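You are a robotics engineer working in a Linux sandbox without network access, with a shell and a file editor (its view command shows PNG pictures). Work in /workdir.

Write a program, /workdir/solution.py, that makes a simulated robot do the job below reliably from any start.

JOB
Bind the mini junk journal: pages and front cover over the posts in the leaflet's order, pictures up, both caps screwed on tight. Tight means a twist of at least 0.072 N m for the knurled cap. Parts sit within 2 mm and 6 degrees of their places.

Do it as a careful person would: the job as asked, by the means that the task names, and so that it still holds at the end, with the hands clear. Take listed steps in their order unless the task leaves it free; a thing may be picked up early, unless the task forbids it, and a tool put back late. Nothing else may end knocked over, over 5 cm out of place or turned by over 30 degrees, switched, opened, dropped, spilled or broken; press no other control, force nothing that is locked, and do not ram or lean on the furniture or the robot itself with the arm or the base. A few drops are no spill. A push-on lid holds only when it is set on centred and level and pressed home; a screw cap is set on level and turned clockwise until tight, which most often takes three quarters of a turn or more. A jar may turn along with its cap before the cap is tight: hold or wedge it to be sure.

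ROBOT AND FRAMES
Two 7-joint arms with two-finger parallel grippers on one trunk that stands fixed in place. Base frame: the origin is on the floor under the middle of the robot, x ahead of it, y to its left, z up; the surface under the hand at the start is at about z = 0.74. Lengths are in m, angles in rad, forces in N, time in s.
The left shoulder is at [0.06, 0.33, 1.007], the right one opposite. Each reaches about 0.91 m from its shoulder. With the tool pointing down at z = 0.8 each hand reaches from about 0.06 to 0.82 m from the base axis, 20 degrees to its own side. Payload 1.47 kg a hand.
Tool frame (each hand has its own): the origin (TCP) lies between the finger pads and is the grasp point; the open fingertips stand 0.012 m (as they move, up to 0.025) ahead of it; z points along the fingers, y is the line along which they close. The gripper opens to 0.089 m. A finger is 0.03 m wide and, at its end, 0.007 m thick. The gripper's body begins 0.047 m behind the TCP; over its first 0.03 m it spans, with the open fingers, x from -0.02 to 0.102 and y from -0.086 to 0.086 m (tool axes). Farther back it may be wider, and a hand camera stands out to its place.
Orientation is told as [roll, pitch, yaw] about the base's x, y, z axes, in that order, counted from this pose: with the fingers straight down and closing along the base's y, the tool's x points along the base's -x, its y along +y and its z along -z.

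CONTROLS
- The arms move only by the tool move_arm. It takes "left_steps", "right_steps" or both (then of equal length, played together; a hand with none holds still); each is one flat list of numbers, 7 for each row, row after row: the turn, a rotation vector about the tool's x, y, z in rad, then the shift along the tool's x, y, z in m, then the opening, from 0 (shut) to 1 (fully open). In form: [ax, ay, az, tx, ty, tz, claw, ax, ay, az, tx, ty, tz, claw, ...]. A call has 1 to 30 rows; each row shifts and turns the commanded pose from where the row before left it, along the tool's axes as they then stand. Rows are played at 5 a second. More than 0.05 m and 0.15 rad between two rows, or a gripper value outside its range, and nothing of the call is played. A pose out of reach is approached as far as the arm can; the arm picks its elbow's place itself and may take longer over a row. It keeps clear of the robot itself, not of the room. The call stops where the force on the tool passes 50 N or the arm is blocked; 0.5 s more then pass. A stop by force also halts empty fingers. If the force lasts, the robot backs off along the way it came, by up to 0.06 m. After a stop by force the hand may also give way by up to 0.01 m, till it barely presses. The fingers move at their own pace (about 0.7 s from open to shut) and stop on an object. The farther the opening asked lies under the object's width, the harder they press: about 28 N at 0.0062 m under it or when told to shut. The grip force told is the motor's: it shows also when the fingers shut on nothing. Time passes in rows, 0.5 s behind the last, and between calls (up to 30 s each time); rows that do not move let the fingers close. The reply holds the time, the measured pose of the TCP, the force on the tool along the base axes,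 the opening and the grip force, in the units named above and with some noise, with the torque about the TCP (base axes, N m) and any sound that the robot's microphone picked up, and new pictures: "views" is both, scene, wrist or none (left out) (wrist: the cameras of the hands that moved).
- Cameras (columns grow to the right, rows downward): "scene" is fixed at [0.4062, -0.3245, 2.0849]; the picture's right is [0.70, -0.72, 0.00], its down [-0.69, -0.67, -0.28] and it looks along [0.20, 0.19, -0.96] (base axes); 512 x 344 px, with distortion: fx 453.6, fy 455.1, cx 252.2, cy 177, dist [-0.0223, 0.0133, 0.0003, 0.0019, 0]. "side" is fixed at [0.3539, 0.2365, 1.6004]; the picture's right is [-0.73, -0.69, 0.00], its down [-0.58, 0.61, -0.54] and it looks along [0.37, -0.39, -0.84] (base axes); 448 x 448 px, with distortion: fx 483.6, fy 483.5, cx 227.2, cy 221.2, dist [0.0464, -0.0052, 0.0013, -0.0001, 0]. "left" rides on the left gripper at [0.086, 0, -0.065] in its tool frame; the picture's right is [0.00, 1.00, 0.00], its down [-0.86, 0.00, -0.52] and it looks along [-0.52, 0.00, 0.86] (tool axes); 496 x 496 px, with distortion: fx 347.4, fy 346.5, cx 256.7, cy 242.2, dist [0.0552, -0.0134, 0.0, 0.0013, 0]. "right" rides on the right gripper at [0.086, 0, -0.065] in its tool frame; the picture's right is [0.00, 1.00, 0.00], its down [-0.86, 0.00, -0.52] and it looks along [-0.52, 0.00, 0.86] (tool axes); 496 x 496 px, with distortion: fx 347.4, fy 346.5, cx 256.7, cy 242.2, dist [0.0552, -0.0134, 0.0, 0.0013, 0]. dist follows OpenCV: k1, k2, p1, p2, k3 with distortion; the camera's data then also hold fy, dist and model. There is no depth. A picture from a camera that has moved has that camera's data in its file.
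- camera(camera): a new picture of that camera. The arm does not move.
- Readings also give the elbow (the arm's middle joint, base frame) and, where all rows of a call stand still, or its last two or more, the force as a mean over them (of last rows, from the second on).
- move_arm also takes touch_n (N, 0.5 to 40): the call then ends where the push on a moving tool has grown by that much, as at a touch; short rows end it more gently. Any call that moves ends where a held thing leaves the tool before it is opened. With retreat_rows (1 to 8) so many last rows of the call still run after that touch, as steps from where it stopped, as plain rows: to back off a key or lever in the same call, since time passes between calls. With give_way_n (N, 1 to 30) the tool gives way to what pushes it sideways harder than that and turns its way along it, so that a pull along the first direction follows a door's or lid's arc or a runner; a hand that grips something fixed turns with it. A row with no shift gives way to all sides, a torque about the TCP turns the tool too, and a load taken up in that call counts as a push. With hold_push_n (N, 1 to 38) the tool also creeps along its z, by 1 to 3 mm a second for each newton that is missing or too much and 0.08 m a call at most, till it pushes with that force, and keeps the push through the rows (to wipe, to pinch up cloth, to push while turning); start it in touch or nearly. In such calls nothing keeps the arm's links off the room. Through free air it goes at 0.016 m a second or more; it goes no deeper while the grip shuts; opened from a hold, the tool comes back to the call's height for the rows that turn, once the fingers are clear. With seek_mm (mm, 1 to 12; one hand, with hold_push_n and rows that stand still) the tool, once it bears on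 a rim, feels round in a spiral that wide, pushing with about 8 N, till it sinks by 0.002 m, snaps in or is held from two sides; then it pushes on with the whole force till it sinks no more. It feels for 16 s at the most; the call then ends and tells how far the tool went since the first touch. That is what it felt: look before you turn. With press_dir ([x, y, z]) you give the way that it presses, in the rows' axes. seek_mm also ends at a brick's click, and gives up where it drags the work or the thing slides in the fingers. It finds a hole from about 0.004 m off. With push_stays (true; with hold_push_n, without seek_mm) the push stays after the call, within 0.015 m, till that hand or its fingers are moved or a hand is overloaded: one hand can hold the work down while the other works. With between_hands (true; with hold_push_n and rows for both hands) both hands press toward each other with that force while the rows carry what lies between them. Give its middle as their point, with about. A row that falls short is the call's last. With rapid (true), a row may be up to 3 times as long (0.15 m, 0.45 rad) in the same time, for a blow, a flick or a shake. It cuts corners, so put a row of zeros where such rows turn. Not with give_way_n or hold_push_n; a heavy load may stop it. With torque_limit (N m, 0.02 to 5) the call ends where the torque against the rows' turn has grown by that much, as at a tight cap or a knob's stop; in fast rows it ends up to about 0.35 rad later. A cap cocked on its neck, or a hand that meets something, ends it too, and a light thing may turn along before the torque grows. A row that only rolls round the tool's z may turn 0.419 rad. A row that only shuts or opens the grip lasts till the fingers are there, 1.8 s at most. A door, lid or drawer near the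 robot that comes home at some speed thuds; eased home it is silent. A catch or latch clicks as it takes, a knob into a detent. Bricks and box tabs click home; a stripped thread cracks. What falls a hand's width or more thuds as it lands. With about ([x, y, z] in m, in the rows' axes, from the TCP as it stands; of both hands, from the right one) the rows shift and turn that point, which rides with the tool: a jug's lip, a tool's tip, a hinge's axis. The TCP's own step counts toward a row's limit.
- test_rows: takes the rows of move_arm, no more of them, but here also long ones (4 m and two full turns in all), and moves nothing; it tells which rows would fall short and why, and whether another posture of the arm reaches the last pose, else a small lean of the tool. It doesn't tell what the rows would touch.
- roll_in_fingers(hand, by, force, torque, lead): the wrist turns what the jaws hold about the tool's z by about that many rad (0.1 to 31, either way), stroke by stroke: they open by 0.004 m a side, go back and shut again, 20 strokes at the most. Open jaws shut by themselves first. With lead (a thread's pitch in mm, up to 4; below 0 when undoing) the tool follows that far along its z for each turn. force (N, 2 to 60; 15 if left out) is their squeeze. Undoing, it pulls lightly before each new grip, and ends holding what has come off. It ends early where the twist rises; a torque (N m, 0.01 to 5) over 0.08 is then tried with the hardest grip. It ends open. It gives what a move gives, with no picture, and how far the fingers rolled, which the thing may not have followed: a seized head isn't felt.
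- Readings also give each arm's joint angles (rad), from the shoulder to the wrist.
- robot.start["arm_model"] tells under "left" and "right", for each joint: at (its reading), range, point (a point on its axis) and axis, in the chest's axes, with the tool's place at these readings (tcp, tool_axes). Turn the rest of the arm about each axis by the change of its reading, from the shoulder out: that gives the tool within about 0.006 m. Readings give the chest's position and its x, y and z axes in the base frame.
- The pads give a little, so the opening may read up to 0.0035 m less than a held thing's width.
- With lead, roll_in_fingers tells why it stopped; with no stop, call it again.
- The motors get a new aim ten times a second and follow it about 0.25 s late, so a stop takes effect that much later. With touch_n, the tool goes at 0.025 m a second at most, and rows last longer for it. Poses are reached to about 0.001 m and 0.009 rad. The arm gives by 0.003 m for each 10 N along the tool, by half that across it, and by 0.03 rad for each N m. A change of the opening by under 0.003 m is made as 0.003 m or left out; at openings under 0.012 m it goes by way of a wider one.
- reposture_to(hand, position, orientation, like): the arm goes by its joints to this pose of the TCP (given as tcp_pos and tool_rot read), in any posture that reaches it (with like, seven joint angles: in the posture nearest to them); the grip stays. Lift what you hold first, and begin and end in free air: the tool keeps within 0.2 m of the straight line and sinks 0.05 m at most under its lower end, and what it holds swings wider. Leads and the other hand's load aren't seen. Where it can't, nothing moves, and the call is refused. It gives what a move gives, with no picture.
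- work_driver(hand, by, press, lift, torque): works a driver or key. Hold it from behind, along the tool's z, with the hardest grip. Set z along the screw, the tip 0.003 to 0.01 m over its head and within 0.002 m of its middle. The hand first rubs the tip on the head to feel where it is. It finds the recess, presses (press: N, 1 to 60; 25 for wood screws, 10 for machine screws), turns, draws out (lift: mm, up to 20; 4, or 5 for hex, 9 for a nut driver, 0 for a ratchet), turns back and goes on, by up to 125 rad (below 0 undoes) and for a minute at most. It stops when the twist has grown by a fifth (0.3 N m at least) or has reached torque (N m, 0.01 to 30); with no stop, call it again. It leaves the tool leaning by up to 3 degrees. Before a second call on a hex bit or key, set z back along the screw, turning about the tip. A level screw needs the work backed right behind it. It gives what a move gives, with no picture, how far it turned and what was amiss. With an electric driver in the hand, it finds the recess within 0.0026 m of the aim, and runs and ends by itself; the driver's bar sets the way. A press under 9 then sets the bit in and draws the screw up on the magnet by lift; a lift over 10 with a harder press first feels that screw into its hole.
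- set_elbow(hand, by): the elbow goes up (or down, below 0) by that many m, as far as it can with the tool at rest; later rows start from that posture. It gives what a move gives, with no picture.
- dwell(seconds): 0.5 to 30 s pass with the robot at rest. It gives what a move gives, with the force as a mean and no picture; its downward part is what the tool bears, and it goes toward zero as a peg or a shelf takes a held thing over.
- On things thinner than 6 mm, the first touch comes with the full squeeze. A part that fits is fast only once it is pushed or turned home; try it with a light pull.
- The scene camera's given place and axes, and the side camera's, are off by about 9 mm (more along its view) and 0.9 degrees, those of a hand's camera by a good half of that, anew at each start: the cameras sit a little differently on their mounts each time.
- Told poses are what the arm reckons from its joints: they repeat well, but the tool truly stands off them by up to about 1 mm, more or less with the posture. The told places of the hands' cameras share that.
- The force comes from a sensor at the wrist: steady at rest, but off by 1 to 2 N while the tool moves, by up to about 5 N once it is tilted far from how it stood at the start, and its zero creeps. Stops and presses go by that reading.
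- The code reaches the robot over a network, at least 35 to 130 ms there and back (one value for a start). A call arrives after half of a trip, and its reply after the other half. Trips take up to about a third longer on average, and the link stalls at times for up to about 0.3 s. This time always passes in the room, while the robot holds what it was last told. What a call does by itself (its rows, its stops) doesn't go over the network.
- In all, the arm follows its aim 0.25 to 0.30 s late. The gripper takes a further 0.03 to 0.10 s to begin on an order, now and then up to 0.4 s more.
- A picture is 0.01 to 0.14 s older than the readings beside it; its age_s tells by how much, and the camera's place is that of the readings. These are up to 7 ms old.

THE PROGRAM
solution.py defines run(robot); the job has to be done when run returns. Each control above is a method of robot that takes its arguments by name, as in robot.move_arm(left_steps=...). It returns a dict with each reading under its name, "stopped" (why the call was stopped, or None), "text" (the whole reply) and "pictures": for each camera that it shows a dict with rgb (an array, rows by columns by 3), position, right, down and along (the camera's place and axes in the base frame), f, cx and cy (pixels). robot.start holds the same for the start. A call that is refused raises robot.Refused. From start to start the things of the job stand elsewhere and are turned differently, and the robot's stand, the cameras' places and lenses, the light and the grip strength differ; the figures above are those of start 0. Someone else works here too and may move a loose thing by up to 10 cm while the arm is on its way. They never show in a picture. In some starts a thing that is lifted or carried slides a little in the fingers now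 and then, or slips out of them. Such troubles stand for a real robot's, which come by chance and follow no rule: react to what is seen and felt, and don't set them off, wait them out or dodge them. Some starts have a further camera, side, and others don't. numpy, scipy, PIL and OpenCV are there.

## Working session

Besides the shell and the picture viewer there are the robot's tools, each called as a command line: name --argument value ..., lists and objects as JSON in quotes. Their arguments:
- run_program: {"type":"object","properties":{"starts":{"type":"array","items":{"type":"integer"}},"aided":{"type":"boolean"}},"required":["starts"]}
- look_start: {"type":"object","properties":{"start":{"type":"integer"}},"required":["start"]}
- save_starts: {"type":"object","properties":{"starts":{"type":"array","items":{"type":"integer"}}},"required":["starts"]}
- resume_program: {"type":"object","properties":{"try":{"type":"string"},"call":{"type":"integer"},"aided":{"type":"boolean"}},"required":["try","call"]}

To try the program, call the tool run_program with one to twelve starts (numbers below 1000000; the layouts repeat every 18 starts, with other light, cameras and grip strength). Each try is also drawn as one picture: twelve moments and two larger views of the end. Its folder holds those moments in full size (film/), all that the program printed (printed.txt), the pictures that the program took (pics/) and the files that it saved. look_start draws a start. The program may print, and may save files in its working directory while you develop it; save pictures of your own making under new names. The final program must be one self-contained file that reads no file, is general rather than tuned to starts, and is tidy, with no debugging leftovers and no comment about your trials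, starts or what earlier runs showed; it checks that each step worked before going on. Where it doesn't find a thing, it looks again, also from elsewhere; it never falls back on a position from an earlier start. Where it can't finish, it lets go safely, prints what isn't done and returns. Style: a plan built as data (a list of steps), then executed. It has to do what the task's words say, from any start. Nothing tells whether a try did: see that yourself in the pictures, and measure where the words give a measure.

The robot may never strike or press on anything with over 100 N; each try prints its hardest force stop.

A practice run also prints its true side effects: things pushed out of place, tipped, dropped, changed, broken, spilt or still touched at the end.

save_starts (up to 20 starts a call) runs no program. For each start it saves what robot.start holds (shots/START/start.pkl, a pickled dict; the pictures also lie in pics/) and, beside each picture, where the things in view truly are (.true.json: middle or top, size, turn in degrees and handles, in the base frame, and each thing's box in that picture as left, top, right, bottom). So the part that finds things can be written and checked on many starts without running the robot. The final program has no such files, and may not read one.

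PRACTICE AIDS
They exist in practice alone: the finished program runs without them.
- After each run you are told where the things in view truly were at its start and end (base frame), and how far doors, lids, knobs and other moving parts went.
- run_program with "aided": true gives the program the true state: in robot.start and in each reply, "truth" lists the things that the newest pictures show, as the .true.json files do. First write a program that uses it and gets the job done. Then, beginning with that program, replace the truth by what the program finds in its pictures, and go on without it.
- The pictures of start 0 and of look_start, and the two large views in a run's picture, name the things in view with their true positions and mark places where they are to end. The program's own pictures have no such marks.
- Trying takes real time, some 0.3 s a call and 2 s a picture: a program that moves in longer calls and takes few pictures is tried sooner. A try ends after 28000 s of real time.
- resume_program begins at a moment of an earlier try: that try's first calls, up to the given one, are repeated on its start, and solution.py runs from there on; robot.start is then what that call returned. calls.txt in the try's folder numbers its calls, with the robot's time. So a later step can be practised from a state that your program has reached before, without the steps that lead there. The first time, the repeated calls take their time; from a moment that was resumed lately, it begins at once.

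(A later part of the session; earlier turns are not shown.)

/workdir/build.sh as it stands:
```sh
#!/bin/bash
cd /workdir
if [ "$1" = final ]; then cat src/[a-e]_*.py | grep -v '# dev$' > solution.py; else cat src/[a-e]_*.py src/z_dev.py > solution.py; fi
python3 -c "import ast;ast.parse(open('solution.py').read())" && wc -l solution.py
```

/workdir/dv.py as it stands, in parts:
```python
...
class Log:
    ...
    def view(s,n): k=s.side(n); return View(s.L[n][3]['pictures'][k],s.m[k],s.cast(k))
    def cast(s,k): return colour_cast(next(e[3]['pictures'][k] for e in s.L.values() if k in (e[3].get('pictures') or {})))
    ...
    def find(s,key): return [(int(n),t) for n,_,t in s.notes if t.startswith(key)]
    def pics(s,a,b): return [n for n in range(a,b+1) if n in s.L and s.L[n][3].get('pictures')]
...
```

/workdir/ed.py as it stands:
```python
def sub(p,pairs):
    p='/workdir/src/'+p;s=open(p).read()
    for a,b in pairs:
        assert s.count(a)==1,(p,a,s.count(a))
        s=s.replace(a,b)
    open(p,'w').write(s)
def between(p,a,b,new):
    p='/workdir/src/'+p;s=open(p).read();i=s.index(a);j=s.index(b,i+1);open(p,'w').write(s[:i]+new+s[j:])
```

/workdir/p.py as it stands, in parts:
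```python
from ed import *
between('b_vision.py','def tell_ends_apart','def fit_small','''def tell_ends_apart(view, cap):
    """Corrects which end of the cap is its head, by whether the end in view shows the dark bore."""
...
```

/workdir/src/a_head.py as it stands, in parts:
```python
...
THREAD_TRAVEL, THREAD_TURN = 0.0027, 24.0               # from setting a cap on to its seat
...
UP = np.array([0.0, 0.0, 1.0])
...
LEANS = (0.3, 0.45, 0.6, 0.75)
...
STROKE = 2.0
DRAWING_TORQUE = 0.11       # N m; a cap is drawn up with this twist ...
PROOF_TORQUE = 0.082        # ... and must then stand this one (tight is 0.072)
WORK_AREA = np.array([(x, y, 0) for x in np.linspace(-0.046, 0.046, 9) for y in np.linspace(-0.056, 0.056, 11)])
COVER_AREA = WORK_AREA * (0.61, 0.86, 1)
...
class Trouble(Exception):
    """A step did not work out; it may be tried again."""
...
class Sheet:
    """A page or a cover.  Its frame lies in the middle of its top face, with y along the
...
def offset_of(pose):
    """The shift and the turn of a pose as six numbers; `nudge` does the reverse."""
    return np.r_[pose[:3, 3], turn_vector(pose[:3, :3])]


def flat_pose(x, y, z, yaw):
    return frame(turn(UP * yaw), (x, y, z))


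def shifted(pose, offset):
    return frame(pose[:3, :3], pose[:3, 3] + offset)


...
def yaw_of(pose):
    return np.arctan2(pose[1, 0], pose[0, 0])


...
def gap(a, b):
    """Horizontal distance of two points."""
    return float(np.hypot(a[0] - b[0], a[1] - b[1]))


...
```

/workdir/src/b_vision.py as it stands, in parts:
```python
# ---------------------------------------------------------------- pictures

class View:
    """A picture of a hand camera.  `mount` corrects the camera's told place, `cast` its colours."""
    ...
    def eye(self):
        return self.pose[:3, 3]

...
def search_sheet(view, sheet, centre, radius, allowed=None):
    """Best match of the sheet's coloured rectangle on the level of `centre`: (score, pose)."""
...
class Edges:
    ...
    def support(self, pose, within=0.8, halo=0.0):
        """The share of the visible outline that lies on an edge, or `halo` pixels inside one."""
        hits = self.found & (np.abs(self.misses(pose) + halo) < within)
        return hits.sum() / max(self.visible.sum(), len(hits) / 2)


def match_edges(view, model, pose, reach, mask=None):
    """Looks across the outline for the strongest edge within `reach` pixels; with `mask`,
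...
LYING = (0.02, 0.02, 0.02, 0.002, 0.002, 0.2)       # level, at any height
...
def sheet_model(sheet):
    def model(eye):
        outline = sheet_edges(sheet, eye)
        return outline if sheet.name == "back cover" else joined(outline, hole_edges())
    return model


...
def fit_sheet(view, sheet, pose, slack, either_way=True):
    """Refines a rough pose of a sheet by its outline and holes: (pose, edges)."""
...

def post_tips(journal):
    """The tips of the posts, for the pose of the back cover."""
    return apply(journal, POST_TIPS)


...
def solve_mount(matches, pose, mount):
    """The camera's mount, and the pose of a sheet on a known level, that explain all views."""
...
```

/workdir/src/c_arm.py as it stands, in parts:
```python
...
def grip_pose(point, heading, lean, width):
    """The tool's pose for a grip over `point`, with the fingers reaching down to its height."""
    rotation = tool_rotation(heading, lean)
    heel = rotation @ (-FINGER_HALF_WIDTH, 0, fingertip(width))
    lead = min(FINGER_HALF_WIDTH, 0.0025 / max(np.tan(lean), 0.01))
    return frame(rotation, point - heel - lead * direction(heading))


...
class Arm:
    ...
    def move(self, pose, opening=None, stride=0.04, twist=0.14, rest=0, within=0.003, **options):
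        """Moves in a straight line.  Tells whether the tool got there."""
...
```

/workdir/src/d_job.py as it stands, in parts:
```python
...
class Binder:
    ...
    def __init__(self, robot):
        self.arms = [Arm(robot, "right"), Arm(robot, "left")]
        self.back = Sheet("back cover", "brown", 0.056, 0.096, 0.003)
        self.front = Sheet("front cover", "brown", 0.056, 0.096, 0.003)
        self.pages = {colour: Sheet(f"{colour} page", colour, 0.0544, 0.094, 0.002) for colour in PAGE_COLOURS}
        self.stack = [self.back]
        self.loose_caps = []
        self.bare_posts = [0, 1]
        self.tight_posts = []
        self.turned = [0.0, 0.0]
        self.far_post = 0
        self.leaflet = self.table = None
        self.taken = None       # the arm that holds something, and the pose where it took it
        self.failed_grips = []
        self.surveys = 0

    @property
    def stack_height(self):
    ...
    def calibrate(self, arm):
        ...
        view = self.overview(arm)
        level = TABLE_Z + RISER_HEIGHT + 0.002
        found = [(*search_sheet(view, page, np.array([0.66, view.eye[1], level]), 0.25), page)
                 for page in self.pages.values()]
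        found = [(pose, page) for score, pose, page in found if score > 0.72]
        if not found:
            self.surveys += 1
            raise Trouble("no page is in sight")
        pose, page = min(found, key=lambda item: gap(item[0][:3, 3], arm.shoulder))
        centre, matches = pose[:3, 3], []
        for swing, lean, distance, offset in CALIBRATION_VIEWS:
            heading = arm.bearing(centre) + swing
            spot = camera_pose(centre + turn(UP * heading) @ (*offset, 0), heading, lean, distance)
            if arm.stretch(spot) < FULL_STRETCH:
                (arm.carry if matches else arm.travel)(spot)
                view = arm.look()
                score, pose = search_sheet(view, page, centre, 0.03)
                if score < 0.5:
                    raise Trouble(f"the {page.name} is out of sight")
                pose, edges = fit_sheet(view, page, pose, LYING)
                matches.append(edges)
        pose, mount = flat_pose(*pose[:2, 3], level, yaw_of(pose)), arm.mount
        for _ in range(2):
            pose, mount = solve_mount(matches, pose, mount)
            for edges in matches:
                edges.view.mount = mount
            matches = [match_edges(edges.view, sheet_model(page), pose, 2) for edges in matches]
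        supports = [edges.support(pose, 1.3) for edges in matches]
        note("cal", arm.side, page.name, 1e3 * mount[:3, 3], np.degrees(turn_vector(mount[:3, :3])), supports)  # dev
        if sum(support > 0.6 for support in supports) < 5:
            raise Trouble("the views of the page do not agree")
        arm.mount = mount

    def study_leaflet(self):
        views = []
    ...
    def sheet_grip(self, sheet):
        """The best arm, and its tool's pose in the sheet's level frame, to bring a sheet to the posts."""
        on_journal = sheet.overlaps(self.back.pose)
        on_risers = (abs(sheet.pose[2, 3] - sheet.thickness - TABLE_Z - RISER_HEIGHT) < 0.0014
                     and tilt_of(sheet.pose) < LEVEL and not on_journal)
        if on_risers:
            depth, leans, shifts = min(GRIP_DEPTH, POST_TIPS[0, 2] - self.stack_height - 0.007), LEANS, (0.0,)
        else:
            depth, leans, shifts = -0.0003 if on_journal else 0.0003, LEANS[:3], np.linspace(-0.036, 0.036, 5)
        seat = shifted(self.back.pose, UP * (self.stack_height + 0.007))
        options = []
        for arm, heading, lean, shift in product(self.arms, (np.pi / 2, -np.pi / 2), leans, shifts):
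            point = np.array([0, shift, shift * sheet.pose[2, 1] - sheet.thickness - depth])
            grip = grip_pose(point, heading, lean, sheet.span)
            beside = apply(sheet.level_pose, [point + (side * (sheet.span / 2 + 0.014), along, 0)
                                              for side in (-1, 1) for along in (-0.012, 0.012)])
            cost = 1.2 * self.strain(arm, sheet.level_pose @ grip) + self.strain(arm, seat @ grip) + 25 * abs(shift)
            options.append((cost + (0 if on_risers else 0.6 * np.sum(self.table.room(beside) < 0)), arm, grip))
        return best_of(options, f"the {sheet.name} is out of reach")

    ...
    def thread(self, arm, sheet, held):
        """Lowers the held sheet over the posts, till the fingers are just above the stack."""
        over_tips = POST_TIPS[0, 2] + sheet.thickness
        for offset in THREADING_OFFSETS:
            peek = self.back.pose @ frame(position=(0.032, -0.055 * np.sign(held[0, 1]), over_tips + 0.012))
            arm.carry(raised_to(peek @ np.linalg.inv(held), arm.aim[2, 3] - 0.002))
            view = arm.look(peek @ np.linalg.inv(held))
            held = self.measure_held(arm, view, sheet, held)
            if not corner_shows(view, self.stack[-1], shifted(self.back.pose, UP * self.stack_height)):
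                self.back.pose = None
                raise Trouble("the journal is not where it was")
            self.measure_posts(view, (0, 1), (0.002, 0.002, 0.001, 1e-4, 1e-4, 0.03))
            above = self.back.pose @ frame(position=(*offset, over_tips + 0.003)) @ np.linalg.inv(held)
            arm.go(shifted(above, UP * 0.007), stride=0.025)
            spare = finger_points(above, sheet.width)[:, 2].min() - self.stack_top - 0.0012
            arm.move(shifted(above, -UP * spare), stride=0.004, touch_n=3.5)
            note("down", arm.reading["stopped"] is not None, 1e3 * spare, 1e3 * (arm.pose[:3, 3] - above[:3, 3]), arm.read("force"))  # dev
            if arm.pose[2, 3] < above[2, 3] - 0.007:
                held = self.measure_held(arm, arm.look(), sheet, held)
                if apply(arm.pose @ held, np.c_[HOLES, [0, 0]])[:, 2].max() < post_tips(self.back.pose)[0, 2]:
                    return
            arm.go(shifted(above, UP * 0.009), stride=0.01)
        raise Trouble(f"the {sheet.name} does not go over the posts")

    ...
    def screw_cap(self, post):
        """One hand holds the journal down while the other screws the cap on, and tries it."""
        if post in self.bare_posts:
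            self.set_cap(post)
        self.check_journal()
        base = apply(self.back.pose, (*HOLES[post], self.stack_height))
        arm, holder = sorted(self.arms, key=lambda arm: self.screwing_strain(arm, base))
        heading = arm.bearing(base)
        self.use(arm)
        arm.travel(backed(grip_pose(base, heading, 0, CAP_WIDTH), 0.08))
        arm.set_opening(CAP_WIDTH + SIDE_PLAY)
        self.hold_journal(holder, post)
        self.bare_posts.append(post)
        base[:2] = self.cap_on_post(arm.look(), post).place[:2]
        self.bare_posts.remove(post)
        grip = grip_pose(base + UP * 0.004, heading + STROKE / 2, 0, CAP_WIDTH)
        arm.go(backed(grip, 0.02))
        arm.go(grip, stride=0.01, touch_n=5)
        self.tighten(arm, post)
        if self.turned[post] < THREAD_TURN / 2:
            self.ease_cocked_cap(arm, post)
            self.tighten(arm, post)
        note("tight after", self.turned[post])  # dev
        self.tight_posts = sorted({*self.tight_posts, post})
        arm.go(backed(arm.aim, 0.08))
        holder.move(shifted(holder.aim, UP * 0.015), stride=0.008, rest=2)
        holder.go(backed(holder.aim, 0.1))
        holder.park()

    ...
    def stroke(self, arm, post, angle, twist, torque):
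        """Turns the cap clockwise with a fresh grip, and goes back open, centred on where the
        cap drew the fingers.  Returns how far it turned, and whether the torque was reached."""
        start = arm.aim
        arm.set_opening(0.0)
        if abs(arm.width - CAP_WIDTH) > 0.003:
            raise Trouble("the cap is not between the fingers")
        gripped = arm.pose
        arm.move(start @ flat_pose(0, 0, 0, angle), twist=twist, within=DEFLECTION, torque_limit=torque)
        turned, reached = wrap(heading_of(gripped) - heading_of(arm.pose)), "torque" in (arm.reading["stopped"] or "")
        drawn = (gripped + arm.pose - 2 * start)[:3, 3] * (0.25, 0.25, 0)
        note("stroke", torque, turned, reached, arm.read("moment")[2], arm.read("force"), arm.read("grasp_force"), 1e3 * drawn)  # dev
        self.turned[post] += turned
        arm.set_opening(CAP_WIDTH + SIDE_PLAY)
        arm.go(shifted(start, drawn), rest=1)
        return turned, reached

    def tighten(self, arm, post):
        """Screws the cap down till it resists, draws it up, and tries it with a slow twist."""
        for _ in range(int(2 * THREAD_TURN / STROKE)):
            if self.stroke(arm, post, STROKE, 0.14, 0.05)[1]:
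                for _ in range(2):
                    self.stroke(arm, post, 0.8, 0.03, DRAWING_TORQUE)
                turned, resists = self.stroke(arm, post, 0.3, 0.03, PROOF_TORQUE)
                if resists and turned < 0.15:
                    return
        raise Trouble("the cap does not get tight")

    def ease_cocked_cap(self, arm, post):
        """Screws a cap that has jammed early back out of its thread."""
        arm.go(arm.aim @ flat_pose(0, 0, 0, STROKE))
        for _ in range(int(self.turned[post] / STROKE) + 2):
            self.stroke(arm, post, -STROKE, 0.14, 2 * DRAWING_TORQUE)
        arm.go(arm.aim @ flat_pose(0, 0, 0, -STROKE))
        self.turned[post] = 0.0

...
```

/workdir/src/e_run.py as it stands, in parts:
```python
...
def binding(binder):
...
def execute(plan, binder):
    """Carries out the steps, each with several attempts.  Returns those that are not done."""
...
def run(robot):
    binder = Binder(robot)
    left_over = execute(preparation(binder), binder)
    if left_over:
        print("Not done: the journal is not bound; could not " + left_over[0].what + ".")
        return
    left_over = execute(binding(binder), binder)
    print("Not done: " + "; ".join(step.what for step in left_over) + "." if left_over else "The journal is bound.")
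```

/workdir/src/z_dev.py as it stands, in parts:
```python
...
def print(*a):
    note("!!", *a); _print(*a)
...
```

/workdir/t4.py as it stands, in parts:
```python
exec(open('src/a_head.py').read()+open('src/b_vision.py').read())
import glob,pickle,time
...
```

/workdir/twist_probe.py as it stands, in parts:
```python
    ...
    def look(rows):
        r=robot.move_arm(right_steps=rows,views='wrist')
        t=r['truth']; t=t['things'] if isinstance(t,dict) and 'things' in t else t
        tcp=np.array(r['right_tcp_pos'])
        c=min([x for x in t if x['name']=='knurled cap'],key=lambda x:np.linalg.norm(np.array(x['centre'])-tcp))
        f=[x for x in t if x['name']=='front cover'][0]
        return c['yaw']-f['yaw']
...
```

```bash
cd /workdir && python3 - <<'E'
from ed import sub, between
sub('a_head.py',[
("""DRAWING_TORQUE = 0.11       # N m; a cap is drawn up with this twist ...
PROOF_TORQUE = 0.082        # ... and must then stand this one (tight is 0.072)
""","""SEATING_TORQUE = 0.05       # N m; a cap that resists this twist has come to its seat
DRAWING_TORQUE = 0.11       # it is drawn up with this one, or till the fingers slip ...
PROOF_TORQUE = 0.08         # ... and must then stand this one (tight is 0.072)
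"""),
])
sub('d_job.py',[
("""        self.failed_grips = []
""","""        self.failed_grips = []
        self.failed_targets = []        # pages on which a camera could not be calibrated
        self.doubts = []
"""),
("""        pose, page = min(found, key=lambda item: gap(item[0][:3, 3], arm.shoulder))
        centre, matches = pose[:3, 3], []
""","""        pose, page = min(found, key=lambda item: gap(item[0][:3, 3], arm.shoulder)
                         + 0.1 * self.failed_targets.count(item[1].name))
        self.failed_targets.append(page.name)
        centre, matches = pose[:3, 3], []
"""),
("""                view = arm.look()
                score, pose = search_sheet(view, page, centre, 0.03)
                if score < 0.5:
                    raise Trouble(f"the {page.name} is out of sight")
                pose, edges = fit_sheet(view, page, pose, LYING)
                matches.append(edges)
""","""                pose, edges = fit_on_any_level(arm.look(), page, centre)
                matches.append(edges)
"""),
("""        arm.mount = mount
""","""        arm.mount = mount
        self.failed_targets.pop()
"""),
("self.stack_height - 0.007), LEANS","self.stack_height - 0.008), LEANS"),
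("""            arm.move(shifted(above, -UP * spare), stride=0.004, touch_n=3.5)
""","""            unhindered = arm.move(shifted(above, -UP * spare), stride=0.004, touch_n=3.5)
"""),
("""            if arm.pose[2, 3] < above[2, 3] - 0.007:
""","""            if unhindered or arm.pose[2, 3] < above[2, 3] - 0.007:
"""),
("grip_pose(base + UP * 0.004, heading","grip_pose(base + UP * 0.0025, heading"),
("""        self.tighten(arm, post)
        if self.turned[post] < THREAD_TURN / 2:
            self.ease_cocked_cap(arm, post)
            self.tighten(arm, post)
""","""        tight = self.tighten(arm, post)
        if self.turned[post] < THREAD_TURN / 2:
            self.ease_cocked_cap(arm, post)
            tight = self.tighten(arm, post)
        if not tight:
            self.doubts.append("make sure that a cap is tight (the fingers slip on it first)")
"""),
("Returns how far it turned, and whether the torque was reached.","Tells whether the torque was reached."),
("        return turned, reached\n","        return reached\n"),
])
between('d_job.py','    def tighten(self','    def ease_cocked_cap','''    def tighten(self, arm, post):
        """Screws the cap down till it resists and draws it up.  Tells whether it then stands a slow twist."""
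        trials = 0
        for _ in range(int(2 * THREAD_TURN / STROKE)):
            if self.stroke(arm, post, STROKE, 0.14, SEATING_TORQUE):
                for _ in range(3):
                    self.stroke(arm, post, 0.8, 0.03, DRAWING_TORQUE)
                trials += 1
                tight = self.stroke(arm, post, 0.8, 0.03, PROOF_TORQUE)
                if tight or trials == 6:
                    return tight
        raise Trouble("the cap does not come to its seat")

''')
sub('b_vision.py',[
("""def post_tips(journal):""",'''def fit_on_any_level(view, sheet, centre):
    """Measures a sheet with a camera whose place is not well known: (pose, edges)."""
    rough = [search_sheet(view, sheet, centre + UP * rise, 0.03) for rise in (0.0, 0.012, -0.012)]
    fits = [fit_sheet(view, sheet, pose, LYING) for score, pose in rough if score > 0.5]
    if not fits:
        raise Trouble(f"the {sheet.name} is out of sight")
    return max(fits, key=lambda fitted: fitted[1].support(fitted[0]))


def post_tips(journal):'''),
])
sub('e_run.py',[
("""    left_over = execute(binding(binder), binder)
    print("Not done: " + "; ".join(step.what for step in left_over) + "." if left_over else "The journal is bound.")
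""","""    undone = [step.what for step in execute(binding(binder), binder)] + binder.doubts
    print("Not done: " + "; ".join(undone) + "." if undone else "The journal is bound.")
"""),
])
E
grep -n "def between" -A8 ed.py | head -12; sed -n '/    def tighten/,/    def look_over/p' src/d_job.py
grep -B6 -A1 "fell short" runs/041_start1021/notes.txt | cut -c1-160
cat > t25.py <<'E'
from dv import *
import os
for d in sys.argv[1:]:
    L=Log(os.path.basename(d)); a=1
    for n,t in L.find('cal ')[:2]:
        side,col=t.split()[1:3]; P=L.pics(a,n); a=n+1
        V=[View(L.L[k][3]['pictures'][side],np.eye(4),L.cast(side)) for k in P]
        page=Sheet(col+' page',col,0.0544,0.094,0.002); level=0.76
        t0=time.time()
        _,pose=search_sheet(V[0],page,np.array([0.66,V[0].eye[1],level]),0.25); c=pose[:3,3]; M=[]; S=[]
        for v in V[1:]:
            pose,e=fit_on_any_level(v,page,c); M.append(e); S.append(e.support(pose))
        pose,mount=flat_pose(*pose[:2,3],level,yaw_of(pose)),np.eye(4)
        for _ in range(2):
            pose,mount=solve_mount(M,pose,mount)
            for e in M: e.view.mount=mount
            M=[match_edges(e.view,sheet_model(page),pose,2) for e in M]
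        dm=offset_of(np.linalg.inv(L.m[side])@mount)*1e3
        print(d[-4:],side[0],'min first %.2f'%min(S),'min final %.2f'%min(e.support(pose,1.3) for e in M),1e3*mount[:3,3],'diff %.2f %.2f'%(np.linalg.norm(dm[:3]),np.linalg.norm(dm[3:])),'%.0fs'%(time.time()-t0))
E
python3 t25.py runs/041_start10{19,13,18,20,23} runs/037_start30{9,2}
```

```text
7:def between(p,a,b,new):
8-    p='/workdir/src/'+p;s=open(p).read();i=s.index(a);j=s.index(b,i+1);open(p,'w').write(s[:i]+new+s[j:])
    def tighten(self, arm, post):
        """Screws the cap down till it resists and draws it up.  Tells whether it then stands a slow twist."""
        trials = 0
        for _ in range(int(2 * THREAD_TURN / STROKE)):
            if self.stroke(arm, post, STROKE, 0.14, SEATING_TORQUE):
                for _ in range(3):
                    self.stroke(arm, post, 0.8, 0.03, DRAWING_TORQUE)
                trials += 1
                tight = self.stroke(arm, post, 0.8, 0.03, PROOF_TORQUE)
                if tight or trials == 6:
                    return tight
        raise Trouble("the cap does not come to its seat")

    def ease_cocked_cap(self, arm, post):
        """Screws a cap that has jammed early back out of its thread."""
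        arm.go(arm.aim @ flat_pose(0, 0, 0, STROKE))
        for _ in range(int(self.turned[post] / STROKE) + 2):
            self.stroke(arm, post, -STROKE, 0.14, 2 * DRAWING_TORQUE)
        arm.go(arm.aim @ flat_pose(0, 0, 0, -STROKE))
        self.turned[post] = 0.0

    def look_over(self):
253 438s posts 0.658 [-1.8 2.2 -0.0000 -1.8 2.2 -0.0000] <0.6805 -0.1225 0.7430 -83.4>
255 441s cap down True [0.202 -0.190 -5.2] [0.400 0.100 0.100]
258 445s cap [0.694 0.694] <0.7083 -0.1003 0.7651 -83.4>
258 445s == screw the first cap tight
261 449s locate front cover 0.947 0.777 0.0000 <0.6816 -0.1224 0.7560 -83.3>
264 454s reposture refused <0.5558 -0.1809 0.8613 -62.2>
266 461s !! screw the first cap tight: the left arm fell short of a pose
266 461s == screw the first cap tight
1019 r min first 0.74 min final 0.88 [ 0.37 -1.26 14.96] diff 15.01 20.29 5s
1019 r min first 0.79 min final 0.87 [ 0.66 -0.85 14.81] diff 14.84 19.16 5s
1013 r min first 0.91 min final 0.94 [ 2.1   4.2  -3.71] diff 0.00 0.00 4s
1013 l min first 0.88 min final 0.71 [-2.42 -2.72 -2.18] diff 0.00 0.00 4s
1018 r min first 0.89 min final 0.93 [ 0.76 -4.25  6.46] diff 0.00 0.00 4s
1018 l min first 0.93 min final 0.70 [-4.26 -2.82 -2.39] diff 0.00 0.00 4s
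1020 r min first 0.88 min final 0.94 [ -3.89   0.09 -10.11] diff 0.00 0.00 4s
1020 l min first 0.92 min final 0.70 [ 6.37 -1.46  6.19] diff 0.00 0.00 4s
1023 r min first 0.89 min final 0.91 [ 1.08  6.55 -0.46] diff 0.00 0.00 5s
1023 l min first 0.87 min final 0.80 [ 0.26  9.94 -4.62] diff 0.00 0.00 4s
t309 r min first 0.87 min final 0.90 [ 1.2  -0.75  3.94] diff 0.00 0.00 5s
t309 l min first 0.88 min final 0.41 [  0.93  -2.38 -14.22] diff 0.00 0.00 5s
t302 r min first 0.86 min final 0.89 [0.08 2.62 4.04] diff 0.00 0.00 5s
t302 l min first 0.91 min final 0.66 [ 4.88 -4.98 -5.49] diff 0.00 0.00 4s
```

```bash
cd /workdir && ./build.sh
```

```text
1759 solution.py
```

run_program --starts '[1019,1020,2016,2017,2018,2019,2020,2021,2022,2023,2024,2025]'

```text
start 1019: the program ran to its end; ended at 871 s after 454 calls; force stops 0; side effects: none; picture: runs/047_start1019/film.png
truly, at the start (base frame, m): back cover middle [0.723, -0.074, 0.752], turned -132.0 degrees; blue journal page middle [0.649, -0.286, 0.759], turned -72.0 degrees; yellow journal page middle [0.661, 0.077, 0.759], turned -87.0 degrees; green journal page middle [0.678, -0.376, 0.759], turned -72.0 degrees; pink journal page middle [0.652, 0.267, 0.759], turned -87.0 degrees; purple journal page middle [0.621, -0.195, 0.759], turned -72.0 degrees; front cover middle [0.66, 0.172, 0.759], turned -87.0 degrees; knurled cap middle [0.765, 0.075, 0.747], turned 157.0 degrees; knurled cap middle [0.762, -0.224, 0.747], turned 157.0 degrees; drying board middle [0.653, -0.284, 0.749], turned -72.0 degrees; drying board middle [0.66, 0.172, 0.749], turned -87.0 degrees
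truly, at the end (base frame, m): back cover middle [0.679, -0.09, 0.752], turned 79.0 degrees; blue journal page middle [0.683, -0.091, 0.744], turned 80.0 degrees; yellow journal page middle [0.683, -0.091, 0.746], turned 80.0 degrees; green journal page middle [0.683, -0.091, 0.748], turned 80.0 degrees; pink journal page middle [0.683, -0.091, 0.75], turned 80.0 degrees; purple journal page middle [0.683, -0.091, 0.752], turned 80.0 degrees; front cover middle [0.679, -0.09, 0.754], turned 80.0 degrees; knurled cap middle [0.646, -0.103, 0.762], turned -30.0 degrees; knurled cap middle [0.705, -0.114, 0.762], turned -177.0 degrees; drying board middle [0.653, -0.284, 0.749], turned -72.0 degrees; drying board middle [0.66, 0.172, 0.749], turned -87.0 degrees
The journal is bound.

start 1020: the program ran to its end; ended at 999 s after 486 calls; force stops 0; side effects: none; picture: runs/047_start1020/film.png
truly, at the start (base frame, m): back cover middle [0.653, -0.075, 0.752], turned 81.0 degrees; blue journal page middle [0.623, -0.368, 0.759], turned -66.0 degrees; yellow journal page middle [0.685, 0.042, 0.759], turned -64.0 degrees; green journal page middle [0.661, -0.455, 0.759], turned -66.0 degrees; pink journal page middle [0.6, 0.213, 0.759], turned -64.0 degrees; purple journal page middle [0.585, -0.281, 0.759], turned -66.0 degrees; front cover middle [0.646, 0.129, 0.759], turned -64.0 degrees; knurled cap middle [0.747, -0.074, 0.747], turned -123.0 degrees; knurled cap middle [0.758, -0.231, 0.747], turned -56.0 degrees; drying board middle [0.646, 0.129, 0.749], turned -64.0 degrees; drying board middle [0.626, -0.366, 0.749], turned -66.0 degrees
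truly, at the end (base frame, m): back cover middle [0.668, -0.078, 0.752], turned 87.0 degrees; blue journal page middle [0.672, -0.079, 0.744], turned 87.0 degrees; yellow journal page middle [0.672, -0.079, 0.746], turned 87.0 degrees; green journal page middle [0.672, -0.079, 0.748], turned 87.0 degrees; pink journal page middle [0.672, -0.079, 0.75], turned 88.0 degrees; purple journal page middle [0.672, -0.079, 0.752], turned 87.0 degrees; front cover middle [0.668, -0.078, 0.754], turned 87.0 degrees; knurled cap middle [0.637, -0.096, 0.762], turned 57.0 degrees; knurled cap middle [0.697, -0.099, 0.762], turned -18.0 degrees; drying board middle [0.626, -0.366, 0.749], turned -66.0 degrees
The journal is bound.

start 2016: the program ran to its end; ended at 896 s after 453 calls; force stops 0; side effects: none; picture: runs/047_start2016/film.png
truly, at the start (base frame, m): back cover middle [0.683, -0.174, 0.752], turned -20.0 degrees; blue journal page middle [0.733, -0.403, 0.759], turned -97.0 degrees; yellow journal page middle [0.747, -0.015, 0.759], turned -62.0 degrees; green journal page middle [0.722, -0.498, 0.759], turned -97.0 degrees; pink journal page middle [0.658, 0.152, 0.759], turned -62.0 degrees; purple journal page middle [0.745, -0.309, 0.759], turned -97.0 degrees; front cover middle [0.706, 0.07, 0.759], turned -62.0 degrees; knurled cap middle [0.861, 0.005, 0.747], turned -170.0 degrees; knurled cap middle [0.754, -0.213, 0.747], turned -10.0 degrees; drying board middle [0.706, 0.07, 0.749], turned -62.0 degrees
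truly, at the end (base frame, m): back cover middle [0.679, -0.112, 0.752], turned 89.0 degrees; blue journal page middle [0.683, -0.112, 0.744], turned 89.0 degrees; yellow journal page middle [0.682, -0.112, 0.746], turned 89.0 degrees; green journal page middle [0.682, -0.112, 0.748], turned 89.0 degrees; pink journal page middle [0.683, -0.112, 0.75], turned 89.0 degrees; purple journal page middle [0.683, -0.113, 0.752], turned 89.0 degrees; front cover middle [0.678, -0.112, 0.754], turned 89.0 degrees; knurled cap middle [0.708, -0.132, 0.762], turned -167.0 degrees; knurled cap middle [0.648, -0.131, 0.762], turned -162.0 degrees; drying board middle [0.737, -0.404, 0.749], turned -97.0 degrees
The journal is bound.

start 2017: the program ran to its end; ended at 945 s after 475 calls; force stops 0; side effects: none; picture: runs/047_start2017/film.png
truly, at the start (base frame, m): back cover middle [0.716, -0.111, 0.752], turned -108.0 degrees; blue journal page middle [0.679, -0.299, 0.759], turned -89.0 degrees; yellow journal page middle [0.651, -0.014, 0.759], turned -86.0 degrees; green journal page middle [0.68, -0.394, 0.759], turned -89.0 degrees; pink journal page middle [0.637, 0.175, 0.759], turned -86.0 degrees; purple journal page middle [0.678, -0.204, 0.759], turned -89.0 degrees; front cover middle [0.648, 0.081, 0.759], turned -86.0 degrees; knurled cap middle [0.73, 0.123, 0.747], turned -156.0 degrees; knurled cap middle [0.783, -0.175, 0.747], turned 176.0 degrees; drying board middle [0.648, 0.081, 0.749], turned -86.0 degrees; drying board middle [0.683, -0.298, 0.749], turned -89.0 degrees
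truly, at the end (base frame, m): back cover middle [0.656, -0.112, 0.752], turned 89.0 degrees; blue journal page middle [0.66, -0.112, 0.744], turned 90.0 degrees; yellow journal page middle [0.66, -0.112, 0.746], turned 90.0 degrees; green journal page middle [0.66, -0.112, 0.748], turned 89.0 degrees; pink journal page middle [0.66, -0.112, 0.75], turned 89.0 degrees; purple journal page middle [0.66, -0.112, 0.752], turned 90.0 degrees; front cover middle [0.657, -0.112, 0.754], turned 89.0 degrees; knurled cap middle [0.686, -0.131, 0.762], turned -162.0 degrees; knurled cap middle [0.626, -0.131, 0.762], turned 12.0 degrees; drying board middle [0.683, -0.298, 0.749], turned -89.0 degrees
set the first cap on its post: the cap is not between the fingers
The journal is bound.

start 2018: the program ran to its end; ended at 881 s after 450 calls; force stops 0; side effects: none; picture: runs/047_start2018/film.png
truly, at the start (base frame, m): back cover middle [0.687, -0.065, 0.752], turned -111.0 degrees; blue journal page middle [0.634, -0.293, 0.759], turned -112.0 degrees; yellow journal page middle [0.551, -0.088, 0.759], turned -89.0 degrees; green journal page middle [0.599, -0.382, 0.759], turned -112.0 degrees; pink journal page middle [0.548, 0.102, 0.759], turned -89.0 degrees; purple journal page middle [0.669, -0.205, 0.759], turned -112.0 degrees; front cover middle [0.553, 0.007, 0.759], turned -89.0 degrees; knurled cap middle [0.678, 0.097, 0.747], turned -24.0 degrees; knurled cap middle [0.75, -0.224, 0.747], turned 81.0 degrees; drying board middle [0.553, 0.007, 0.749], turned -89.0 degrees; drying board middle [0.638, -0.295, 0.749], turned -112.0 degrees
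truly, at the end (base frame, m): back cover middle [0.679, -0.103, 0.752], turned 88.0 degrees; blue journal page middle [0.683, -0.103, 0.744], turned 89.0 degrees; yellow journal page middle [0.683, -0.103, 0.746], turned 88.0 degrees; green journal page middle [0.683, -0.103, 0.748], turned 88.0 degrees; pink journal page middle [0.683, -0.103, 0.75], turned 89.0 degrees; purple journal page middle [0.683, -0.103, 0.752], turned 89.0 degrees; front cover middle [0.679, -0.103, 0.754], turned 89.0 degrees; knurled cap middle [0.709, -0.123, 0.762], turned -38.0 degrees; knurled cap middle [0.649, -0.121, 0.762], turned -113.0 degrees; drying board middle [0.638, -0.295, 0.749], turned -112.0 degrees
The journal is bound.

start 2019: the program ran to its end; ended at 911 s after 449 calls; force stops 0; side effects: none; picture: runs/047_start2019/film.png
truly, at the start (base frame, m): back cover middle [0.721, -0.204, 0.752], turned -80.0 degrees; blue journal page middle [0.651, -0.433, 0.759], turned -106.0 degrees; yellow journal page middle [0.632, -0.107, 0.759], turned -69.0 degrees; green journal page middle [0.624, -0.524, 0.759], turned -106.0 degrees; pink journal page middle [0.563, 0.07, 0.759], turned -69.0 degrees; purple journal page middle [0.677, -0.341, 0.759], turned -106.0 degrees; front cover middle [0.601, -0.017, 0.759], turned -69.0 degrees; knurled cap middle [0.717, -0.074, 0.747], turned 175.0 degrees; knurled cap middle [0.807, -0.273, 0.747], turned 175.0 degrees; drying board middle [0.601, -0.017, 0.749], turned -69.0 degrees; drying board middle [0.654, -0.434, 0.749], turned -106.0 degrees
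truly, at the end (base frame, m): back cover middle [0.595, -0.205, 0.752], turned 81.0 degrees; blue journal page middle [0.599, -0.206, 0.744], turned 82.0 degrees; yellow journal page middle [0.599, -0.206, 0.746], turned 82.0 degrees; green journal page middle [0.599, -0.206, 0.748], turned 82.0 degrees; pink journal page middle [0.599, -0.206, 0.75], turned 82.0 degrees; purple journal page middle [0.599, -0.206, 0.752], turned 82.0 degrees; front cover middle [0.595, -0.206, 0.754], turned 82.0 degrees; knurled cap middle [0.563, -0.22, 0.762], turned 3.0 degrees; knurled cap middle [0.622, -0.229, 0.762], turned -166.0 degrees; drying board middle [0.654, -0.434, 0.749], turned -106.0 degrees
The journal is bound.

start 2020: the program ran to its end; ended at 906 s after 453 calls; force stops 0; side effects: none; picture: runs/047_start2020/film.png
truly, at the start (base frame, m): back cover middle [0.728, -0.26, 0.752], turned -100.0 degrees; blue journal page middle [0.673, -0.46, 0.759], turned -86.0 degrees; yellow journal page middle [0.695, -0.156, 0.759], turned -67.0 degrees; green journal page middle [0.679, -0.555, 0.759], turned -86.0 degrees; pink journal page middle [0.621, 0.019, 0.759], turned -67.0 degrees; purple journal page middle [0.667, -0.365, 0.759], turned -86.0 degrees; front cover middle [0.662, -0.067, 0.759], turned -67.0 degrees; knurled cap middle [0.776, -0.058, 0.747], turned 171.0 degrees; knurled cap middle [0.794, -0.362, 0.747], turned 159.0 degrees; drying board middle [0.677, -0.459, 0.749], turned -86.0 degrees; drying board middle [0.662, -0.067, 0.749], turned -67.0 degrees
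truly, at the end (base frame, m): back cover middle [0.596, -0.218, 0.752], turned 90.0 degrees; blue journal page middle [0.599, -0.218, 0.744], turned 90.0 degrees; yellow journal page middle [0.599, -0.218, 0.746], turned 91.0 degrees; green journal page middle [0.599, -0.218, 0.748], turned 90.0 degrees; pink journal page middle [0.599, -0.218, 0.75], turned 90.0 degrees; purple journal page middle [0.599, -0.218, 0.752], turned 91.0 degrees; front cover middle [0.596, -0.218, 0.754], turned 90.0 degrees; knurled cap middle [0.566, -0.237, 0.762], turned -5.0 degrees; knurled cap middle [0.626, -0.237, 0.762], turned -170.0 degrees; drying board middle [0.677, -0.459, 0.749], turned -86.0 degrees
The journal is bound.

start 2021: the program ran to its end; ended at 925 s after 460 calls; force stops 0; side effects: none; picture: runs/047_start2021/film.png
truly, at the start (base frame, m): back cover middle [0.742, -0.214, 0.752], turned -132.0 degrees; blue journal page middle [0.706, -0.476, 0.759], turned -74.0 degrees; yellow journal page middle [0.595, -0.22, 0.759], turned -91.0 degrees; green journal page middle [0.733, -0.567, 0.759], turned -74.0 degrees; pink journal page middle [0.597, -0.03, 0.759], turned -91.0 degrees; purple journal page middle [0.679, -0.385, 0.759], turned -74.0 degrees; front cover middle [0.6, -0.125, 0.759], turned -91.0 degrees; knurled cap middle [0.844, -0.136, 0.747], turned -8.0 degrees; knurled cap middle [0.808, -0.305, 0.747], turned 125.0 degrees; drying board middle [0.6, -0.125, 0.749], turned -91.0 degrees; drying board middle [0.709, -0.475, 0.749], turned -74.0 degrees
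truly, at the end (base frame, m): back cover middle [0.656, 0.081, 0.752], turned 89.0 degrees; blue journal page middle [0.659, 0.081, 0.744], turned 89.0 degrees; yellow journal page middle [0.66, 0.081, 0.746], turned 89.0 degrees; green journal page middle [0.66, 0.081, 0.748], turned 89.0 degrees; pink journal page middle [0.66, 0.081, 0.75], turned 88.0 degrees; purple journal page middle [0.659, 0.081, 0.752], turned 89.0 degrees; front cover middle [0.656, 0.081, 0.754], turned 89.0 degrees; knurled cap middle [0.625, 0.063, 0.762], turned -156.0 degrees; knurled cap middle [0.685, 0.061, 0.762], turned 165.0 degrees; drying board middle [0.709, -0.475, 0.749], turned -74.0 degrees; drying board middle [0.6, -0.125, 0.749], turned -91.0 degrees
The journal is bound.

start 2022: the program ran to its end; ended at 901 s after 452 calls; force stops 0; side effects: none; picture: runs/047_start2022/film.png
truly, at the start (base frame, m): back cover middle [0.636, -0.07, 0.752], turned -22.0 degrees; blue journal page middle [0.644, -0.306, 0.759], turned -88.0 degrees; yellow journal page middle [0.662, 0.056, 0.759], turned -103.0 degrees; green journal page middle [0.647, -0.401, 0.759], turned -88.0 degrees; pink journal page middle [0.704, 0.242, 0.759], turned -103.0 degrees; purple journal page middle [0.641, -0.212, 0.759], turned -88.0 degrees; front cover middle [0.687, 0.148, 0.759], turned -103.0 degrees; knurled cap middle [0.823, 0.017, 0.747], turned 92.0 degrees; knurled cap middle [0.848, -0.138, 0.747], turned -156.0 degrees; drying board middle [0.648, -0.306, 0.749], turned -88.0 degrees; drying board middle [0.687, 0.148, 0.749], turned -103.0 degrees
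truly, at the end (base frame, m): back cover middle [0.668, -0.075, 0.752], turned 89.0 degrees; blue journal page middle [0.672, -0.075, 0.744], turned 90.0 degrees; yellow journal page middle [0.672, -0.075, 0.746], turned 90.0 degrees; green journal page middle [0.672, -0.075, 0.748], turned 90.0 degrees; pink journal page middle [0.672, -0.075, 0.75], turned 89.0 degrees; purple journal page middle [0.672, -0.075, 0.752], turned 89.0 degrees; front cover middle [0.668, -0.075, 0.754], turned 89.0 degrees; knurled cap middle [0.638, -0.094, 0.762], turned -80.0 degrees; knurled cap middle [0.698, -0.094, 0.762], turned -138.0 degrees; drying board middle [0.648, -0.306, 0.749], turned -88.0 degrees
The journal is bound.

start 2023: the program ran to its end; ended at 919 s after 461 calls; force stops 0; side effects: none; picture: runs/047_start2023/film.png
truly, at the start (base frame, m): back cover middle [0.712, -0.059, 0.752], turned 135.0 degrees; blue journal page middle [0.64, -0.285, 0.759], turned -66.0 degrees; yellow journal page middle [0.706, 0.055, 0.759], turned -84.0 degrees; green journal page middle [0.678, -0.372, 0.759], turned -66.0 degrees; pink journal page middle [0.686, 0.244, 0.759], turned -84.0 degrees; purple journal page middle [0.602, -0.198, 0.759], turned -66.0 degrees; front cover middle [0.7, 0.149, 0.759], turned -84.0 degrees; knurled cap middle [0.822, 0.08, 0.747], turned -145.0 degrees; knurled cap middle [0.809, -0.152, 0.747], turned 44.0 degrees; drying board middle [0.643, -0.283, 0.749], turned -66.0 degrees; drying board middle [0.7, 0.149, 0.749], turned -84.0 degrees
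truly, at the end (base frame, m): back cover middle [0.656, -0.077, 0.752], turned 87.0 degrees; blue journal page middle [0.66, -0.078, 0.744], turned 88.0 degrees; yellow journal page middle [0.66, -0.077, 0.746], turned 87.0 degrees; green journal page middle [0.66, -0.078, 0.748], turned 88.0 degrees; pink journal page middle [0.66, -0.077, 0.75], turned 87.0 degrees; purple journal page middle [0.659, -0.078, 0.752], turned 88.0 degrees; front cover middle [0.656, -0.077, 0.754], turned 88.0 degrees; knurled cap middle [0.685, -0.098, 0.762], turned -145.0 degrees; knurled cap middle [0.625, -0.095, 0.762], turned -124.0 degrees; drying board middle [0.643, -0.283, 0.749], turned -66.0 degrees
The journal is bound.

start 2024: the program ran to its end; ended at 909 s after 455 calls; force stops 0; side effects: none; picture: runs/047_start2024/film.png
truly, at the start (base frame, m): back cover middle [0.737, -0.204, 0.752], turned -175.0 degrees; blue journal page middle [0.618, -0.437, 0.759], turned -56.0 degrees; yellow journal page middle [0.67, -0.087, 0.759], turned -79.0 degrees; green journal page middle [0.671, -0.515, 0.759], turned -56.0 degrees; pink journal page middle [0.633, 0.099, 0.759], turned -79.0 degrees; purple journal page middle [0.564, -0.358, 0.759], turned -56.0 degrees; front cover middle [0.655, 0.007, 0.759], turned -79.0 degrees; knurled cap middle [0.76, -0.115, 0.747], turned 171.0 degrees; knurled cap middle [0.779, -0.383, 0.747], turned 141.0 degrees; drying board middle [0.621, -0.434, 0.749], turned -56.0 degrees; drying board middle [0.655, 0.007, 0.749], turned -79.0 degrees
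truly, at the end (base frame, m): back cover middle [0.597, -0.185, 0.752], turned 79.0 degrees; blue journal page middle [0.601, -0.186, 0.744], turned 80.0 degrees; yellow journal page middle [0.601, -0.186, 0.746], turned 80.0 degrees; green journal page middle [0.601, -0.186, 0.748], turned 80.0 degrees; pink journal page middle [0.601, -0.186, 0.75], turned 80.0 degrees; purple journal page middle [0.601, -0.186, 0.752], turned 80.0 degrees; front cover middle [0.597, -0.185, 0.754], turned 80.0 degrees; knurled cap middle [0.564, -0.199, 0.762], turned 5.0 degrees; knurled cap middle [0.623, -0.21, 0.762], turned 172.0 degrees; drying board middle [0.621, -0.434, 0.749], turned -56.0 degrees
The journal is bound.

start 2025: the program ran to its end; ended at 958 s after 500 calls; force stops 0; side effects: none; picture: runs/047_start2025/film.png
truly, at the start (base frame, m): back cover middle [0.714, -0.121, 0.752], turned -117.0 degrees; blue journal page middle [0.651, -0.366, 0.759], turned -122.0 degrees; yellow journal page middle [0.615, 0.009, 0.759], turned -90.0 degrees; green journal page middle [0.6, -0.446, 0.759], turned -122.0 degrees; pink journal page middle [0.615, 0.199, 0.759], turned -90.0 degrees; purple journal page middle [0.702, -0.285, 0.759], turned -122.0 degrees; front cover middle [0.619, 0.104, 0.759], turned -90.0 degrees; knurled cap middle [0.804, -0.079, 0.747], turned -173.0 degrees; knurled cap middle [0.793, -0.225, 0.747], turned -58.0 degrees; drying board middle [0.619, 0.104, 0.749], turned -90.0 degrees; drying board middle [0.654, -0.368, 0.749], turned -122.0 degrees
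truly, at the end (base frame, m): back cover middle [0.669, -0.09, 0.752], turned 88.0 degrees; blue journal page middle [0.673, -0.09, 0.744], turned 89.0 degrees; yellow journal page middle [0.672, -0.09, 0.746], turned 89.0 degrees; green journal page middle [0.673, -0.09, 0.748], turned 88.0 degrees; pink journal page middle [0.673, -0.09, 0.75], turned 88.0 degrees; purple journal page middle [0.673, -0.09, 0.752], turned 89.0 degrees; front cover middle [0.669, -0.09, 0.754], turned 89.0 degrees; knurled cap middle [0.638, -0.108, 0.762], turned 29.0 degrees; knurled cap middle [0.698, -0.11, 0.762], turned -38.0 degrees; drying board middle [0.654, -0.368, 0.749], turned -122.0 degrees
set the second cap on its post: the posts are not where they were
The journal is bound.
```

```bash
cd /workdir && ./build.sh final && wc -l solution.py && awk 'length>120' solution.py | head; grep -n "note(\|# dev\|truth\|open(" solution.py | head; python -m pyflakes solution.py 2>&1 | head
```

```text
1693 solution.py
1693 solution.py
python3.13: No module named pyflakes
```

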